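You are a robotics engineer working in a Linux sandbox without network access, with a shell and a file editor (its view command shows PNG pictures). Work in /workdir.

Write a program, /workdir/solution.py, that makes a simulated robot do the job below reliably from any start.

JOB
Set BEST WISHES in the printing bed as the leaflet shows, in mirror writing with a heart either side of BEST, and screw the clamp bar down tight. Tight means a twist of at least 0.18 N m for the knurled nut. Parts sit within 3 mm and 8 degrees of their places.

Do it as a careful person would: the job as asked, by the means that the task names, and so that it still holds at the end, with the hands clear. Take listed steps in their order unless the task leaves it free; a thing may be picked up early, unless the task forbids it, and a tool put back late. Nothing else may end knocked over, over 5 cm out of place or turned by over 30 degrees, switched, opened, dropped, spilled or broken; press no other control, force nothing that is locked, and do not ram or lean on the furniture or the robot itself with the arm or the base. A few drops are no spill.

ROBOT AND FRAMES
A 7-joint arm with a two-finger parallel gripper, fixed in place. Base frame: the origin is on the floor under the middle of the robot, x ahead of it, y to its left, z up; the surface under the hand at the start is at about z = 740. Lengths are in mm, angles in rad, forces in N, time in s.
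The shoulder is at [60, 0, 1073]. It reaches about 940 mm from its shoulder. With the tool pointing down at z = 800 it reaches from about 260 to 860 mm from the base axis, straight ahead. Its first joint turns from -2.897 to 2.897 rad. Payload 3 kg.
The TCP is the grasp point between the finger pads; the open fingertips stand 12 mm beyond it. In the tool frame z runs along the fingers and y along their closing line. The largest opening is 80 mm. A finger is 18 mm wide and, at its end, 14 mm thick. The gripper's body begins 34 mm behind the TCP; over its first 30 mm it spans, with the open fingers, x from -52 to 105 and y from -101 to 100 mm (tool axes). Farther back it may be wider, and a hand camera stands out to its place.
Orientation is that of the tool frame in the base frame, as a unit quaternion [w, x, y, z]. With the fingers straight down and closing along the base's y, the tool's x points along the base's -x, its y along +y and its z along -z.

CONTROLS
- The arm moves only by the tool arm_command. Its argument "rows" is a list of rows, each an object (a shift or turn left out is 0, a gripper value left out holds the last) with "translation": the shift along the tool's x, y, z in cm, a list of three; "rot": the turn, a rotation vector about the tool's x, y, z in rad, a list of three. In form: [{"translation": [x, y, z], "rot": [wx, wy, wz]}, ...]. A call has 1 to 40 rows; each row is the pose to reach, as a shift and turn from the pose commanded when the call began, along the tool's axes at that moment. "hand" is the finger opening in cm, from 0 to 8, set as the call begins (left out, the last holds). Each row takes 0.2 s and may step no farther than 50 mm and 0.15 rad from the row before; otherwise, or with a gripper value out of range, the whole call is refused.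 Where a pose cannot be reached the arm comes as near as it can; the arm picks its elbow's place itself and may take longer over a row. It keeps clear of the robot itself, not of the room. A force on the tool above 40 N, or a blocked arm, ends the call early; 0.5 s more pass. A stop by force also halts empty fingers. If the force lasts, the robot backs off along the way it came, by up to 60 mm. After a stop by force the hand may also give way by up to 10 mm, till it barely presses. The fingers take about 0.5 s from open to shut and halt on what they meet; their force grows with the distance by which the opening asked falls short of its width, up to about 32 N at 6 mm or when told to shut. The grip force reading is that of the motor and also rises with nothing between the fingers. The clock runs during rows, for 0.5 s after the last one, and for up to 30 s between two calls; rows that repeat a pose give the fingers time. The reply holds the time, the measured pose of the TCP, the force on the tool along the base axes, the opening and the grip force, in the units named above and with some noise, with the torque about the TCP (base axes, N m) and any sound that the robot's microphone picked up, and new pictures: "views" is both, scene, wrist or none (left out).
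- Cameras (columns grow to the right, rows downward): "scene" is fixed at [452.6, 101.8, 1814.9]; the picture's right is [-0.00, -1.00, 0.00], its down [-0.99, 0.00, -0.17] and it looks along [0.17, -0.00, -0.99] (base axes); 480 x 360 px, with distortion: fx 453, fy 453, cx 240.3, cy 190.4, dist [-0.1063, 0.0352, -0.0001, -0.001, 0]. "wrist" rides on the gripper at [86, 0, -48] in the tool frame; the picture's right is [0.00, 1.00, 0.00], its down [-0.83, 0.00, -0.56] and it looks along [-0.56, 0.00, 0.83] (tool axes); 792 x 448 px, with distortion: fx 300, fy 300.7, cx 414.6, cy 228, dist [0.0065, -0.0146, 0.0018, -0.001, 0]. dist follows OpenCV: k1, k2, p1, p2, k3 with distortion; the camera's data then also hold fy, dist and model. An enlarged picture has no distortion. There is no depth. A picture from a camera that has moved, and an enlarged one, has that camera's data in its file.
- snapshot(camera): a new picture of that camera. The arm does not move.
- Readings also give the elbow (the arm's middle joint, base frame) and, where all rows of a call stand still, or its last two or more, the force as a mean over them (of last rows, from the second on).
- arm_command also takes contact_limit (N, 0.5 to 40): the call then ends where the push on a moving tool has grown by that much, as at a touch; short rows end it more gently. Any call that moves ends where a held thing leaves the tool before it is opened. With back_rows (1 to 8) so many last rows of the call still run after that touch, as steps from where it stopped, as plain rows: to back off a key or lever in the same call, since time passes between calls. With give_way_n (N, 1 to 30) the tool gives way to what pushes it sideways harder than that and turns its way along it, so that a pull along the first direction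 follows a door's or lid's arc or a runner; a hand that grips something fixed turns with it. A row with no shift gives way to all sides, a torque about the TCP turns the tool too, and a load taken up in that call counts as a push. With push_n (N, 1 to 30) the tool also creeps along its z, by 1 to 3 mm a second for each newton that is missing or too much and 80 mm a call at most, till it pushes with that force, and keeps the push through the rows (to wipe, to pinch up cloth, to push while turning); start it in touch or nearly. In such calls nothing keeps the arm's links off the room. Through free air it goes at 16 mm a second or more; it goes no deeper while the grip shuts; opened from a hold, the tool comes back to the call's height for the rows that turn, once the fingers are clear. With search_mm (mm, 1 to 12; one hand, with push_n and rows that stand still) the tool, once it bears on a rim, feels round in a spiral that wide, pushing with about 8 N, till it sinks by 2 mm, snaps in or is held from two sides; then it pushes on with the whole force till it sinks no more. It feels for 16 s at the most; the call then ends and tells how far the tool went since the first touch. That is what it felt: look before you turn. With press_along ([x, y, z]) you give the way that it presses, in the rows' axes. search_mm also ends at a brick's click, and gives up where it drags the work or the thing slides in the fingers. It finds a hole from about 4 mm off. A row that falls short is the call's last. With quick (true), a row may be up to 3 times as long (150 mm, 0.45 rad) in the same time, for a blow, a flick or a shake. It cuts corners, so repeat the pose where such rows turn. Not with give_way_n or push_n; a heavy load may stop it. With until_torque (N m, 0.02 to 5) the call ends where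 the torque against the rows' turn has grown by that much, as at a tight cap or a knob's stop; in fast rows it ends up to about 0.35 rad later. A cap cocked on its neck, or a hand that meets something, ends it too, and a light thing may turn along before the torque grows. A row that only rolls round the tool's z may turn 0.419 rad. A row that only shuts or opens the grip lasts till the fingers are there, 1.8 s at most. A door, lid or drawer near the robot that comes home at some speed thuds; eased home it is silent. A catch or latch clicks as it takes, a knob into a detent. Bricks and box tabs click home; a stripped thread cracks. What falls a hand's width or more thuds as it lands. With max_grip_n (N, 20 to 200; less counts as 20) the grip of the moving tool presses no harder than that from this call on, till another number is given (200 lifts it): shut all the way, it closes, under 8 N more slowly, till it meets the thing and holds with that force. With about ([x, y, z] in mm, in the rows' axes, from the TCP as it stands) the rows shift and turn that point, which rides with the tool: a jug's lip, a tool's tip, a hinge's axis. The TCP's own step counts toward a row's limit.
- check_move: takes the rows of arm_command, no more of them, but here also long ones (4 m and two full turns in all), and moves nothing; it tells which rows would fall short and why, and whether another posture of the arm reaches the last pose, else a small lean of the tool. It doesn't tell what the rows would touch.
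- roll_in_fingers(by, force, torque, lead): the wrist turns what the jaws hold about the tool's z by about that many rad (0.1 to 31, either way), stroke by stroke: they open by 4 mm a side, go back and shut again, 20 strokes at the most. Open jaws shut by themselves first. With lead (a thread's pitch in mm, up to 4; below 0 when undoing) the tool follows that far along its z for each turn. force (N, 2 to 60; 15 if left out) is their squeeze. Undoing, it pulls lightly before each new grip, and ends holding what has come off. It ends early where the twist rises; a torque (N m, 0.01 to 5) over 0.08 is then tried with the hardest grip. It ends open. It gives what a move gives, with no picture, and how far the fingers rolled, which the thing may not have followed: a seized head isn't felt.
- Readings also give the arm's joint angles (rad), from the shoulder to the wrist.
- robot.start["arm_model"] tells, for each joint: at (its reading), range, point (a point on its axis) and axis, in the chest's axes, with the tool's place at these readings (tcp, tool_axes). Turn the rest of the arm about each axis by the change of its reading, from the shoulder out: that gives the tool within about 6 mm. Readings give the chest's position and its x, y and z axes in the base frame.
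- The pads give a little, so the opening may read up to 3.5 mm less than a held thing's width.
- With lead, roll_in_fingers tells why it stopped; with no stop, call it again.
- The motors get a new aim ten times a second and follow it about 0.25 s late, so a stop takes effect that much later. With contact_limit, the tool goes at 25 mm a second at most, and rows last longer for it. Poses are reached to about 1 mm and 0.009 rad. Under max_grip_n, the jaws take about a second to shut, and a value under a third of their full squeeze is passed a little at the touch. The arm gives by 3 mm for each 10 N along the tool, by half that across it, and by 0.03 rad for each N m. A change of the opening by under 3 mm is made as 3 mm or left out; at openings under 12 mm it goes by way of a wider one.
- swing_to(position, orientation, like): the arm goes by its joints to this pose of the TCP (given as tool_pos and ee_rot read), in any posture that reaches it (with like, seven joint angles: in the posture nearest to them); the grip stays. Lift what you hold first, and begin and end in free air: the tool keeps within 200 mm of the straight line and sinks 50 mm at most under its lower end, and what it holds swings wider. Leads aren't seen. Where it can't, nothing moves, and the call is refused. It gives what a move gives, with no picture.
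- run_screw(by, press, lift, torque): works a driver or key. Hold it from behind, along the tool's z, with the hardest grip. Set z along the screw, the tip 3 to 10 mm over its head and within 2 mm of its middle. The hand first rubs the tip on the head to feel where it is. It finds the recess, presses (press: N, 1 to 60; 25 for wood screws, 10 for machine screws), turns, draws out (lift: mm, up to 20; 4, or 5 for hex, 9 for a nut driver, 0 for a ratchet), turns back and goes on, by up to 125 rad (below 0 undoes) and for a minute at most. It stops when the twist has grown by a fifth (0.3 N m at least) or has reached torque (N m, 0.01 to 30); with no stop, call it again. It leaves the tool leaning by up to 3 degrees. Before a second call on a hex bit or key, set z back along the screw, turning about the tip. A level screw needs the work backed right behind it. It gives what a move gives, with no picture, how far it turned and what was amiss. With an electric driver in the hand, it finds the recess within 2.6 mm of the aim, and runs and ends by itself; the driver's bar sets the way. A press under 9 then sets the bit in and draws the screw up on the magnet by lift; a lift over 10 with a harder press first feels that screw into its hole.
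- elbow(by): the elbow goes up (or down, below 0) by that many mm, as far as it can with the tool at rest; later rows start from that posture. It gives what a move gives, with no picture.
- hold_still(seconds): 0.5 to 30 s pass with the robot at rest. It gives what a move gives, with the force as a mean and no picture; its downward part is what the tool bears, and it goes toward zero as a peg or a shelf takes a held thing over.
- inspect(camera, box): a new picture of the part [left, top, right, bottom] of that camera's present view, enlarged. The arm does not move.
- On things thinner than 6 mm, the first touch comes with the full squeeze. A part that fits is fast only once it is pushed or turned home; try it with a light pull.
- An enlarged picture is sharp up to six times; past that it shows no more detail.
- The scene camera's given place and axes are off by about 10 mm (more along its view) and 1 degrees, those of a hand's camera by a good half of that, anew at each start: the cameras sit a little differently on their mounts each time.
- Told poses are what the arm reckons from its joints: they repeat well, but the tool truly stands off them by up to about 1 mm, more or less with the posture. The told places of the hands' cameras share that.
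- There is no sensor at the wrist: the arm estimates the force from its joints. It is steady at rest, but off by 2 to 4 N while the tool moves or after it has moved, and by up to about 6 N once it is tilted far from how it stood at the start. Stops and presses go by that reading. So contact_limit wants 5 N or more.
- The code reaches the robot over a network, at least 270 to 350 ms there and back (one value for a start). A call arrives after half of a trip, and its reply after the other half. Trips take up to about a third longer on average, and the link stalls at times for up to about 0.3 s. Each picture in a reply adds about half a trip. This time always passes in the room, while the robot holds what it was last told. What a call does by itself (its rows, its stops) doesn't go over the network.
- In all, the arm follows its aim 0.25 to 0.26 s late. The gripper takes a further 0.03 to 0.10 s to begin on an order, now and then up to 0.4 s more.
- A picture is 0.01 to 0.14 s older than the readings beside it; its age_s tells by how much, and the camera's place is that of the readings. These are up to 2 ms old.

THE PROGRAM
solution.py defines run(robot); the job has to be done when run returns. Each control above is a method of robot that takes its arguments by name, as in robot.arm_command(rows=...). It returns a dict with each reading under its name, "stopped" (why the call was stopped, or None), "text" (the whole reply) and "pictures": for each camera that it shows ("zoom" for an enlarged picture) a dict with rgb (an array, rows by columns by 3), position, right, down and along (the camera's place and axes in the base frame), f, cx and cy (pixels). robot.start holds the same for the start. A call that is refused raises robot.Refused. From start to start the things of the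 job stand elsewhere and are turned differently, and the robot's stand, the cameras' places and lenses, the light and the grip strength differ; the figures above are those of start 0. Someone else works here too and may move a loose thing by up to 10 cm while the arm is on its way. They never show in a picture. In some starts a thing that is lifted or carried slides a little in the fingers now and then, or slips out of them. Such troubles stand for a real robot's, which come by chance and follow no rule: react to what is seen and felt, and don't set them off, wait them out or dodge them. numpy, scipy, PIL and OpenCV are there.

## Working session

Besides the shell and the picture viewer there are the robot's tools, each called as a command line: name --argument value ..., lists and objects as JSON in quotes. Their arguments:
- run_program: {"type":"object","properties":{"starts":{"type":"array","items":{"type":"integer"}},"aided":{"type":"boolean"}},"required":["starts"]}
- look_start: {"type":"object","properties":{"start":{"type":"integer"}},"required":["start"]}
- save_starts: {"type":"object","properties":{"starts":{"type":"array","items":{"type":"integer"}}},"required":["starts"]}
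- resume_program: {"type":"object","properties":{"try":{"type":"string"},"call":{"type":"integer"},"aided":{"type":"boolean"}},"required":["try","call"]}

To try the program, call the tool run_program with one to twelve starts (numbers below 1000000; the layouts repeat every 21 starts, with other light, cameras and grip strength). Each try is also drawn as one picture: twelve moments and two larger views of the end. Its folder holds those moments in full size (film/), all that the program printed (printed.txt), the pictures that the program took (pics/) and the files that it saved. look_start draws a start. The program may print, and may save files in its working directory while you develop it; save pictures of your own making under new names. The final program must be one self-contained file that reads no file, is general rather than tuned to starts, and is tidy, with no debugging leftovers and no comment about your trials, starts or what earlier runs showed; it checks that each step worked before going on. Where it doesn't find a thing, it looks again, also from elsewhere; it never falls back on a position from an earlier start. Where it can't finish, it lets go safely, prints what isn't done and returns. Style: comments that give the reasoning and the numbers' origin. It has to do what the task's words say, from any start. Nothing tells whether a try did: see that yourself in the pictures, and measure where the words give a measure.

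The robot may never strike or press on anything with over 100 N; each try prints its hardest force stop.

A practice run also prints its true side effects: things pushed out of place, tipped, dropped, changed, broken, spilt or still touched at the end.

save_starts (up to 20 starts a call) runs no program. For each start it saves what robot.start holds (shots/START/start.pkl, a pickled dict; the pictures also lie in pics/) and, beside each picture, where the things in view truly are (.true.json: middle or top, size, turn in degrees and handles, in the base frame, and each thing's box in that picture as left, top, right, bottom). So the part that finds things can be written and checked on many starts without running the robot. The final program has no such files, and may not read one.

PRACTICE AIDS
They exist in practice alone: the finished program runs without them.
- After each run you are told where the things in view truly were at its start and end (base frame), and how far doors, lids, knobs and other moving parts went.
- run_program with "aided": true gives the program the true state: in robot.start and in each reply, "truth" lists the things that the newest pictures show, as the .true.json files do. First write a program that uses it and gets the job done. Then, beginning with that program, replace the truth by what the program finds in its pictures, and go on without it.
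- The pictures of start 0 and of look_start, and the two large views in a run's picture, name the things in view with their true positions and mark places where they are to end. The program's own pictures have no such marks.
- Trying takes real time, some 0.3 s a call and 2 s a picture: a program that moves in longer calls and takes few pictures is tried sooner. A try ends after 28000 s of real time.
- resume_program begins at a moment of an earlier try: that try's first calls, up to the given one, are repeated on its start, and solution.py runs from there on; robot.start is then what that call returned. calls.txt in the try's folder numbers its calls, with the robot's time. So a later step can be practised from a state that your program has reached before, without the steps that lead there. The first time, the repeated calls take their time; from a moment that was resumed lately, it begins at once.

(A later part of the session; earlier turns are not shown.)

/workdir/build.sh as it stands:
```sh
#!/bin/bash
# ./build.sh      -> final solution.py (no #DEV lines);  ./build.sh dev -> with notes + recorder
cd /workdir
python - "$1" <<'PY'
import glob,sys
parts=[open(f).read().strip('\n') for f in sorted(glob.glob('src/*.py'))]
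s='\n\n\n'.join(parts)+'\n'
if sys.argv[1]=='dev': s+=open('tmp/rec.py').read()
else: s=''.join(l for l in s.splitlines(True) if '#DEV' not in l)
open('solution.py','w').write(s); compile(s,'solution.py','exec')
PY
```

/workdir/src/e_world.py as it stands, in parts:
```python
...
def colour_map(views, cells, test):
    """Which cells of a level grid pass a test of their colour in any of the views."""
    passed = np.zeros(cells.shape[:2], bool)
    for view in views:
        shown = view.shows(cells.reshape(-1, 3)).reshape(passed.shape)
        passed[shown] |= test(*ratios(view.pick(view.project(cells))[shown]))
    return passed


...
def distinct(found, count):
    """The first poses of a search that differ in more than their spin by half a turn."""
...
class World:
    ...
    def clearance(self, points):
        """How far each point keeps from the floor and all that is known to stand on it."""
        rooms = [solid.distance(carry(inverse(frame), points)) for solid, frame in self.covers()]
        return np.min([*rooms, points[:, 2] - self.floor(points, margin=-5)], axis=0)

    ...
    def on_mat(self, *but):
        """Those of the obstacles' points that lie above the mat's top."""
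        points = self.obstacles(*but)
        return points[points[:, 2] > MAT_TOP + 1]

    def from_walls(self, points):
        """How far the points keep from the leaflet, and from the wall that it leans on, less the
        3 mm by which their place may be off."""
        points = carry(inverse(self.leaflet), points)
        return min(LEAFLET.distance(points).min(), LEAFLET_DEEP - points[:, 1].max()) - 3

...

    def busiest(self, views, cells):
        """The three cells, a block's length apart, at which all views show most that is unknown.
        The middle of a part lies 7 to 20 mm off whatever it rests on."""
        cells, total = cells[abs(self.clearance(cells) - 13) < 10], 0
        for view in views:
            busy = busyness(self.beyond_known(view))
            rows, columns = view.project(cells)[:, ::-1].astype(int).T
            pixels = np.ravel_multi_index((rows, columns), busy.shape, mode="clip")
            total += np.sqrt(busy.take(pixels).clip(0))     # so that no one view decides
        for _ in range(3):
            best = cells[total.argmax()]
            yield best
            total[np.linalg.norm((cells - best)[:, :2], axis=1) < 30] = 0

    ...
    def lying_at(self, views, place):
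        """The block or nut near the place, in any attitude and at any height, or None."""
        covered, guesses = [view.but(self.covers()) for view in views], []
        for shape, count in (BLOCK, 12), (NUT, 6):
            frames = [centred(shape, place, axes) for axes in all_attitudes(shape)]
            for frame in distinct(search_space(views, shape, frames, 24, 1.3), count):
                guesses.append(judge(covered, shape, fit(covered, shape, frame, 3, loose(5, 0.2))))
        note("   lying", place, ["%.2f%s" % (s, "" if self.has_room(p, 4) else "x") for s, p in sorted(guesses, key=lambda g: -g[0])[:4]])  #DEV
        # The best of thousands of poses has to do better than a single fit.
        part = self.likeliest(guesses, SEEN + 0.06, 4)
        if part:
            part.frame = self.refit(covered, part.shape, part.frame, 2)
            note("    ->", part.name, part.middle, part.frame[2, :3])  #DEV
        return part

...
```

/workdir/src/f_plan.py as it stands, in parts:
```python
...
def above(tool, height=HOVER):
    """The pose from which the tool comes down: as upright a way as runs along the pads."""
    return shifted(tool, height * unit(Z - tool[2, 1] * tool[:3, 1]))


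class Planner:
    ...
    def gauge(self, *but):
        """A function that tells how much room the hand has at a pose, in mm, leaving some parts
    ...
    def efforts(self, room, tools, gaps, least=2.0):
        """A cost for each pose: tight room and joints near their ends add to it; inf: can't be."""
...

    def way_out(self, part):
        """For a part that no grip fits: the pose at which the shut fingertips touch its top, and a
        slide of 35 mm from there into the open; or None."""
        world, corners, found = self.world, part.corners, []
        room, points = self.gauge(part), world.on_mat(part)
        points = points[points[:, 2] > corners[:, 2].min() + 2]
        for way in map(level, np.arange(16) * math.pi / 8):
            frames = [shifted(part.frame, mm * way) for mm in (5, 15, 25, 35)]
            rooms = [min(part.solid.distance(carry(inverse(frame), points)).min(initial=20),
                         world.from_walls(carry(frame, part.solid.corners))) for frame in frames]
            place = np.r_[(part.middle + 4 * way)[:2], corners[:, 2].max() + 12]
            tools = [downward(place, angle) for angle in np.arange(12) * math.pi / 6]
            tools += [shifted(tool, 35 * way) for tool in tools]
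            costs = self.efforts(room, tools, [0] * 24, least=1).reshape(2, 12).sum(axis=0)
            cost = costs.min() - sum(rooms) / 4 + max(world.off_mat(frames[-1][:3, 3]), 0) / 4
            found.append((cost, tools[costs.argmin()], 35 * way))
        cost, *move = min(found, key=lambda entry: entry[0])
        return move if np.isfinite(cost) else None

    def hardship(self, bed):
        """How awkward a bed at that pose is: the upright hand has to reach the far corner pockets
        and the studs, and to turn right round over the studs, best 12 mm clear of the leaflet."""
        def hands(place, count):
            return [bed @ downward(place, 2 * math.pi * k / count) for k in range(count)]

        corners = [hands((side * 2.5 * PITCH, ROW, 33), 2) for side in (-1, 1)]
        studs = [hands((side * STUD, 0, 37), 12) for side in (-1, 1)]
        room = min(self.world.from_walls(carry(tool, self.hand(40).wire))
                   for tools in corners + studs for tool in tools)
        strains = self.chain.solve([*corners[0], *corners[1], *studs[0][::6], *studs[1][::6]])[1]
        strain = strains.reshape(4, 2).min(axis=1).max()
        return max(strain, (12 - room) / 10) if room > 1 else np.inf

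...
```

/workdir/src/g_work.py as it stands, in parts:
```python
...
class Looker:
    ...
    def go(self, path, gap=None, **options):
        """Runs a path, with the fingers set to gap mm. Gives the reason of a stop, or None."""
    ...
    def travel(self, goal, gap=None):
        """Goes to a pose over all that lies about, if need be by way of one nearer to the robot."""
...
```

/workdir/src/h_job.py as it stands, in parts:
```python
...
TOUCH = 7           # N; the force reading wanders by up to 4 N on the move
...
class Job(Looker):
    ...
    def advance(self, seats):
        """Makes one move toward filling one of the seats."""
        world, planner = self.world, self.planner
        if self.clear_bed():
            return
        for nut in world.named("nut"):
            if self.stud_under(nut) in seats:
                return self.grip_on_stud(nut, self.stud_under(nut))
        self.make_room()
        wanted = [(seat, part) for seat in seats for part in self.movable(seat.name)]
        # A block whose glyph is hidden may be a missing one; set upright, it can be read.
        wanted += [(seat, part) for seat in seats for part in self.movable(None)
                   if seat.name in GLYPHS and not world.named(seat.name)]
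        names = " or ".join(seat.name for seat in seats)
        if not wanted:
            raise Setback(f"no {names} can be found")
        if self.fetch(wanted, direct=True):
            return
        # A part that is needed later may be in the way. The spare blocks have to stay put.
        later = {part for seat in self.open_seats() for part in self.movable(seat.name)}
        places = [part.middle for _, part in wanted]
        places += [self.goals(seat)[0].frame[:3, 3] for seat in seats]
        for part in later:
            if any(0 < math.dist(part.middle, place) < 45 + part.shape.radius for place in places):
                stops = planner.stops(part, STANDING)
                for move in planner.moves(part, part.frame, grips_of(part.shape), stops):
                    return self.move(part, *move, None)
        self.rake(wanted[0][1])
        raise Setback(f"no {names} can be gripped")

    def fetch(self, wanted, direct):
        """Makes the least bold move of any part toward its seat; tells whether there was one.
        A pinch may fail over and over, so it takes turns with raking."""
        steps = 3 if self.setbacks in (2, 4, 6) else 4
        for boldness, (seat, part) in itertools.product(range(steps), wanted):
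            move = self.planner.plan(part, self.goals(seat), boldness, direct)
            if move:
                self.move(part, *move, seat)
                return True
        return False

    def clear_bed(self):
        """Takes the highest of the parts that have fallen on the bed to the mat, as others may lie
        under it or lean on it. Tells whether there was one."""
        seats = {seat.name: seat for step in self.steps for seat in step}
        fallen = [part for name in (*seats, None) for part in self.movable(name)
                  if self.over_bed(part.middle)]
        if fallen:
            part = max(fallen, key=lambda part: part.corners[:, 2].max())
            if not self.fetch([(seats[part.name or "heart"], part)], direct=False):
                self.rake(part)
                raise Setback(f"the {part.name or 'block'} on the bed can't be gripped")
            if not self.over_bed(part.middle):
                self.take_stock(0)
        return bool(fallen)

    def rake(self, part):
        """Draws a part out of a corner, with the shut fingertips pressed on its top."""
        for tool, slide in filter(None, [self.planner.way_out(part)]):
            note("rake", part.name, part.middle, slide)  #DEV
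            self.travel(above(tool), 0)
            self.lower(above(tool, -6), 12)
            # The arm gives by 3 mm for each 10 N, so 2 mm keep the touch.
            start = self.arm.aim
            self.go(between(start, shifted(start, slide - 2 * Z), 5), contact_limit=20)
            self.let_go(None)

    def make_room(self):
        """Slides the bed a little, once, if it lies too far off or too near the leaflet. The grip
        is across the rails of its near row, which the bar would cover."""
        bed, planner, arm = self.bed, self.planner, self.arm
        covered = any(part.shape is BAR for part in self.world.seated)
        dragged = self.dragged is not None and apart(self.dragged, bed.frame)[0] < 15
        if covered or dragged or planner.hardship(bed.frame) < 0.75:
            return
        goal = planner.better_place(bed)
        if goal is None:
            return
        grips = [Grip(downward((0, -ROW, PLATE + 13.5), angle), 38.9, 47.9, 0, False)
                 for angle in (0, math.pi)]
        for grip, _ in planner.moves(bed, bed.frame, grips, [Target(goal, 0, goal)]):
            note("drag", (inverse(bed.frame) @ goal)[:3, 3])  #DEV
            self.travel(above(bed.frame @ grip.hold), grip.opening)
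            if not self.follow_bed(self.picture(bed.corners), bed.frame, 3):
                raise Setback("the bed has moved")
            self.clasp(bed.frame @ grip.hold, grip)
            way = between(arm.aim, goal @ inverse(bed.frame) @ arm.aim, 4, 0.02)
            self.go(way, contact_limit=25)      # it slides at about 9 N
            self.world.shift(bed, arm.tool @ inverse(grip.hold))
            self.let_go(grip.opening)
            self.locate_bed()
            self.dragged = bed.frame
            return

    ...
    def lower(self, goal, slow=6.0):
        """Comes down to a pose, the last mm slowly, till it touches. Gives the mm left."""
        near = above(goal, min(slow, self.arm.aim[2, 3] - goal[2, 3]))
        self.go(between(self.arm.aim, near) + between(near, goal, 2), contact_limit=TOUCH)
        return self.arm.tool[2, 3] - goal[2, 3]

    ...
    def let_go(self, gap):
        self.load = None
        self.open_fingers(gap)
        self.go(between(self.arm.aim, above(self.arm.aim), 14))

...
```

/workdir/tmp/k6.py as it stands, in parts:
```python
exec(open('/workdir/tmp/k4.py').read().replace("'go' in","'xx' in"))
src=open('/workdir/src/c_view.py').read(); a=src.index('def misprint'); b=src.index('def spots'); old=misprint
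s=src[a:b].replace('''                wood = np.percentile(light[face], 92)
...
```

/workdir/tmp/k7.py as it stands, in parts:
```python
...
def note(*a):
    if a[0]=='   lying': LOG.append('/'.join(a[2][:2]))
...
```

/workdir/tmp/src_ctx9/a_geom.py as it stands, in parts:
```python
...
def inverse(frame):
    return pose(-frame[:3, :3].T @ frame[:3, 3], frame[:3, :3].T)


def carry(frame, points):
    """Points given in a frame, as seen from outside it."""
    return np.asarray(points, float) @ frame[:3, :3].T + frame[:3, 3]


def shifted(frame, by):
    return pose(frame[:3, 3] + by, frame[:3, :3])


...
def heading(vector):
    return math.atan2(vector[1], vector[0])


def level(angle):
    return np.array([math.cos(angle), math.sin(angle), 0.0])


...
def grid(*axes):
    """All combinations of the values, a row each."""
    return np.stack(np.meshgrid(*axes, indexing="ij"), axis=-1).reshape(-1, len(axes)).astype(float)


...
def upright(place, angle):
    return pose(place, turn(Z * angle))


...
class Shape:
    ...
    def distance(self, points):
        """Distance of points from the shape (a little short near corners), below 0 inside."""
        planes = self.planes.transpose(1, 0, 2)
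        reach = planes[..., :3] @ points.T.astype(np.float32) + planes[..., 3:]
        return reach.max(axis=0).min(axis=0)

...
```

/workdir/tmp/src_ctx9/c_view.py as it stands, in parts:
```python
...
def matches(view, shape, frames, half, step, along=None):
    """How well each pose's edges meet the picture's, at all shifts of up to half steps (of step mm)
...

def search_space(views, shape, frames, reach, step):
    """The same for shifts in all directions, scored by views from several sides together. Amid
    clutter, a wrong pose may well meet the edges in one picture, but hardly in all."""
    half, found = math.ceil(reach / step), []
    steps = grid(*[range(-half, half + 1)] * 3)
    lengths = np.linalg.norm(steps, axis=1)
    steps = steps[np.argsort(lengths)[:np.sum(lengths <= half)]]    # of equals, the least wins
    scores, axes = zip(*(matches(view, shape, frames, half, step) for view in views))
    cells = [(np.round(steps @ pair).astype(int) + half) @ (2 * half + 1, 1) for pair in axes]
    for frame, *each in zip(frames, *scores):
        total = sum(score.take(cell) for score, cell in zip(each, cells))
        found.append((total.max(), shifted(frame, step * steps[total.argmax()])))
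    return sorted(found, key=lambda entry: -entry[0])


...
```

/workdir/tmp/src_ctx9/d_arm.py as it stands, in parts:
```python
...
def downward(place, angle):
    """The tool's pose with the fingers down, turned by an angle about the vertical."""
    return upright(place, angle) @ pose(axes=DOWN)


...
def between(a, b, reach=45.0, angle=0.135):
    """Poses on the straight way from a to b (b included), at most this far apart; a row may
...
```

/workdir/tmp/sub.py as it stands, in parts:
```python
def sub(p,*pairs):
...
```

```bash
cd /workdir/tmp && cat > e1.py <<'EOF'
from sub import sub
sub('c_view.py',("def search_space(views, shape, frames, reach, step):","def search_space(views, shape, frames, reach, step, allowed=None):"),
('''but hardly in all."""
    half, found''','''but hardly in all.
    The function allowed picks out the shifts that come into question."""
    half, found'''),
("""    scores, axes = zip(*(matches(""","""    steps = steps[allowed(step * steps)] if allowed else steps
    scores, axes = zip(*(matches("""))
sub('e_world.py',(('    def busiest(self, views, cells):','        for view in views:\n            busy'),'''    def may_hold(self, points):
        """Which of the points could be the middle of an unknown part: that lies 7 to 20 mm off
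        whatever it rests on, and not in the hollow under the bar."""
        return (abs(self.clearance(points) - 13) < 10) & (self.clearance(points + 7.5 * Z) > 0)

    def busiest(self, views, cells):
        """The three cells, a block's length apart, at which all views show most that is unknown."""
        cells, total = cells[self.may_hold(cells)], 0
'''),
("""            for frame in distinct(search_space(views, shape, frames, 24, 1.3), count):
""","""            found = search_space(views, shape, frames, 24, 1.3, lambda by: self.may_hold(place + by))
            for frame in distinct(found, count):
"""))
sub('f_plan.py',(("    def way_out(self, part):","    def hardship("),'''    def way_out(self, part, azimuth):
        """For a part that no grip fits: a pose of the shut fingers beside it, and the push from there
        that brings it most into the open; or None. The ways tried are spread from that azimuth."""
        world, room, wire = self.world, self.gauge(part), carry(part.frame, part.solid.wire)
        points, lengths, found = world.on_mat(part), np.arange(0, 61, 5), []
        points = points[(points[:, 2] > wire[:, 2].min() + 2)
                        & (np.linalg.norm(points - part.middle, axis=1) < 110)]
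        for angle in azimuth + np.arange(16) * math.pi / 8:
            way, crowds = level(angle), []
            for mm in lengths:
                near = part.solid.distance(carry(inverse(part.frame), points - mm * way))
                near = np.r_[near, [world.from_walls(wire + mm * way) + 3] * 30]
                if mm and near.min() < -3:      # it may well be nudged aside by less
                    break
                crowds.append(np.maximum(22 - near, 0).sum() / 100 + mm / 30)
            push, frame = lengths[np.argmin(crowds)] * way, upright(part.middle, angle)
            x, y, z = carry(inverse(frame), wire).T
            for depth, aside, quarter in grid((3, 6, 12), (-20, -14, 0, 14, 20), range(4)):
                # The two fingertips measure 18 by 28 mm; 3 mm of that are to meet the part.
                (long, wide), tip = np.roll((9, 14), int(quarter)), z.max() - depth
                if push.any() and ((abs(y - aside) < wide - 3) & (z > tip + 2)).any():
                    back = x[(abs(y - aside) < wide + 2) & (z > tip - 2)].min() - long - 2
                    tool = frame @ downward((back, aside, tip + 12), quarter * math.pi / 2)
                    found.append((min(crowds) + abs(aside) / 10 - depth / 6, tool, push))
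        for _, tool, push in sorted(found, key=lambda entry: entry[0]):
            tools = [shifted(tool, share * push) for share in (0, 0.5, 1)]
            if np.isfinite(self.efforts(room, tools, [0] * 3, least=0.5)).all():
                return tool, push
        return None

'''))
sub('h_job.py',(("    def rake(self, part):","    def make_room("),'''    def shove(self, part):
        """Pushes a part out of a corner with the shut fingers, too gently to move the bed."""
        arm, found = self.arm, self.planner.way_out(part, heading(self.bed.frame[:3, 0]))
        if found:
            tool, push = found
            note("shove", part.name, part.middle, tool[:3, 3] - part.middle, push)  #DEV
            self.travel(above(tool), 0)
            if self.lower(tool) < 2:
                self.go(between(arm.aim, shifted(arm.aim, push), 3), contact_limit=TOUCH)
            self.let_go(None)

'''),("self.rake(wanted[0][1])","self.shove(wanted[0][1])"),("self.rake(part)","self.shove(part)"),("with raking","with a shove"))
EOF
python e1.py; cat ds.py; cat k7.py; (python k7.py 0 > k7_0.txt 2>&1 &) ; python k7.py 1 > k7_1.txt 2>&1
```

```text
exec(open('/workdir/tmp/dev.py').read())
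def note(*a): pass
def sample(name):
    e=pickle.load(open(f'/workdir/tmp/data/{name}.pkl','rb'))
    vs=[]
    for (n,way,cam,f,c,tool,gap),png in zip(e['views'],e['png']):
        rgb=cv2.imdecode(np.frombuffer(png,np.uint8),1)[:,:,::-1]
        v=View(rgb.astype(np.float32)+12,cam,f,c,Mount(),[(hand_shape(gap+2),tool)]); v.way=way; vs.append(v)
    w=World(e['mat']); w.parts=[]
    for n,f,s in e['known']:
        p=Part(n,f); p.seat=s or None; w.parts.append(p)
    bed=w.parts[0]
    e['before']=[Part(n,bed.frame@f) for n,f in e['before']]
    e['fallen']=[Part(n,f) for n,f in e['fallen']]
    # the parts that fell, as against formerly seated ones
    e['new']=[p for p in e['fallen'] if all(math.dist(p.middle,q.middle)>9 for q in e['before'])]
    return w,vs,e
ALL=sorted(os.path.basename(f)[:-4] for f in glob.glob('/workdir/tmp/data/*.pkl'))
s=open('/workdir/tmp/k4.py').read()
exec("import os; os.environ['OMP_NUM_THREADS']=os.environ['OPENBLAS_NUM_THREADS']='1'\nexec(open('/workdir/tmp/ds.py').read()); cv2.setNumThreads(1)\n"+s[s.index('def err'):s.index('def one')])
LOG=[]
def note(*a):
    if a[0]=='   lying': LOG.append('/'.join(a[2][:2]))
def looker(w,vs,e):
    L=Looker.__new__(Looker); L.world,L.bed=w,w.parts[0]; L.amiss=[p for p in e['before'] if aloof(p.middle,[q.middle for q in w.seated],5)]
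    for p in L.amiss: p.seat=True
    L.look_round=lambda *a: iter([v for v in vs if v.way])
    return L
if __name__=='__main__':
  for n in [c for c in cases() if c.startswith(tuple(sys.argv[2:]) or '')][int(sys.argv[1])::2]:
    w,vs,e=sample(n); L=looker(w,vs,e); k=len(w.parts); LOG.clear(); t=time.time()
    if any(p.name=='bar' for p in e['new']): L.locate_bar(vs)
    L.search_bed()
    out=[]
    for p in w.parts[k:]:
        q=min(e['fallen']+[w.parts[0]],key=lambda q:math.dist(p.middle,q.middle)+99*(q.name=='bed'))
        out.append('%s=%s %.1f %.0f'%(p.name,q.name,*err(p,q)))
    print(n,[p.name+'*'*(not L.over_bed(p.middle)) for p in e['fallen']],out,*LOG,'%.0fs'%(time.time()-t),flush=True)
```

```bash
cd /workdir/tmp && sleep 20; cat k7_0.txt k7_1.txt | sort | cut -c1-110; sed -n '/def cases/,/def one/p' k4.py
```

```text
2227_0072 ['B'] ['None=B 0.1 0'] 0.53/0.53 7s
2227_0145 ['E'] ['E=E 0.0 0'] 0.56/0.56 7s
2227_0203 ['S'] ['S=S 0.3 2'] 0.48/0.47 6s
2227_0259 ['T'] ['T=T 0.0 0'] 0.57/0.25 6s
2227_0316 ['heart'] ['heart=heart 0.0 0'] 0.64/0.64 6s
2227_0387 ['W'] ['W=W 0.1 0'] 0.46/0.45 6s
2227_0428 ['W'] ['W=W 0.1 0'] 0.56/0.43 6s
2227_0489 ['I'] ['I=I 0.0 0'] 0.62/0.62 6s
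2227_0532 ['I'] ['I=I 0.1 1'] 0.58/0.57 6s
2227_0577 [] [] 0.43x/0.34 0.37x/0.32 0.31/0.30 19s
2227_0594 [] [] 0.31x/0.31 0.40x/0.31 0.38x/0.36x 19s
2227_0664 ['S'] ['None=S 0.1 0'] 0.59/0.59 6s
2227_0831 [] [] 0.40x/0.34x 0.32x/0.31 0.37x/0.34x 18s
2227_0892 ['W', 'S'] ['S=S 0.0 0'] 0.54/0.37 7s
2227_0951 ['H*'] [] 0.33x/0.30 0.48x/0.36 0.32x/0.31 18s
2227_0988 ['H'] ['H=H 0.1 0'] 0.53/0.52 7s
2227_1020 [] [] 0.39x/0.33x 0.36x/0.32 0.45x/0.37 18s
2227_1038 [] [] 0.34x/0.34 0.37x/0.35x 0.37/0.29x 18s
2227_1150 ['E', 'S', 'H'] ['E=E 0.2 1'] 0.49/0.24 7s
2227_1191 ['E*'] ['E=E 0.6 4'] 0.53/0.24 5s
2227_1260 ['S'] ['None=S 0.0 0'] 0.59/0.58 6s
2227_1318 ['S'] ['S=S 0.1 0'] 0.56/0.55 6s
2227_1390 ['heart', 'W', 'I', 'bar'] ['bar=bar 0.2 0', 'heart=heart 0.1 0'] 0.35/0.28x 0.24x/0.21x 0.23x/0.20x
2227_1419 ['heart'] ['heart=heart 0.0 0'] 0.31/0.23x 0.30x/0.29x 0.38x/0.24 0.59/0.26x 24s
2227_1448 [] [] 0.39x/0.37x 0.42x/0.34x 0.26x/0.22x 17s
2227_1508 ['nut'] ['nut=nut 0.1 0'] 0.71/0.71 7s
2227_1549 ['nut*'] [] 0.57x/0.57x 0.28x/0.27x 0.20/0.18 19s
2227_1577 ['W', 'nut'] ['nut=nut 0.1 1'] 0.69/0.69 6s
2227_1714 ['nut*'] [] 0.49x/0.32x 0.37/0.37 0.26x/0.26x 19s
2227_1736 [] [] 0.49x/0.49x 0.33/0.30 0.36/0.24x 18s
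2227_1787 ['nut'] ['nut=nut 0.1 0'] 0.63/0.63 7s
2227_1807 ['nut'] ['nut=nut 0.0 0'] 0.56/0.56 6s
2227_1827 ['nut*'] [] 0.26/0.25 0.33x/0.32x 0.25/0.24 18s
2227_1892 ['nut*'] ['nut=nut 0.1 1'] 0.59/0.58 6s
2227_1912 ['nut*'] ['nut=nut 0.3 1'] 0.59/0.59 6s
2227_1933 [] [] 0.50x/0.33x 0.60x/0.32 0.39/0.29 18s
2227_1956 [] [] 0.27x/0.27x 0.42x/0.28 0.38/0.36 19s
2227_2007 [] [] 0.38x/0.26x 0.27x/0.22x 0.40/0.36 20s
2233_0057 [] [] 0.45x/0.36x 0.44x/0.35x 0.42x/0.35 18s
2233_0075 [] [] 0.47x/0.28 0.41x/0.37x 0.46x/0.34 17s
2233_0145 ['B'] ['B=B 0.0 0'] 0.51/0.51 6s
2233_0190 [] [] 0.41x/0.30 0.37x/0.34x 0.45x/0.42x 17s
2233_0215 ['B'] ['B=B 0.1 0'] 0.48/0.26 6s
2233_0305 [] [] 0.40x/0.35 0.42x/0.38 0.41x/0.29 17s
2233_0377 ['E'] ['E=E 0.0 0'] 0.49/0.27 6s
2233_0434 ['S'] ['S=S 0.3 2'] 0.56/0.36 6s
2233_0491 ['T*'] ['None=T 0.4 2'] 0.59/0.59 6s
2233_0546 ['heart'] ['heart=heart 0.1 0'] 0.57/0.40 6s
2233_0602 ['W*'] [] 0.36x/0.33x 0.44x/0.32 0.40x/0.30 17s
2233_0622 [] [] 0.36x/0.32 0.38x/0.33 0.38x/0.36x 17s
2233_0709 ['W'] ['W=W 0.1 0'] 0.53/0.52 6s
2233_0823 ['I*'] ['None=I 0.6 2'] 0.59/0.59 6s
2233_0916 ['S'] ['S=S 0.1 0'] 0.57/0.28 6s
def cases():
    seen=[]
    for n in ALL:
        e=pickle.load(open(f'/workdir/tmp/data/{n}.pkl','rb')); ms=[Part(*f).middle for f in e['fallen']]
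        if ms and all(any(math.dist(m,s)<2 for s in seen) for m in ms): continue
        seen+=ms; yield n
def one(n):
```

```bash
cd /workdir && ./build.sh && wc -l solution.py && awk 'length>100 {print FILENAME": "FNR": "$0}' solution.py
```

```text
2344 solution.py
solution.py: 1159:             found = search_space(views, shape, frames, 24, 1.3, lambda by: self.may_hold(place + by))
solution.py: 1409:         """For a part that no grip fits: a pose of the shut fingers beside it, and the push from there
```

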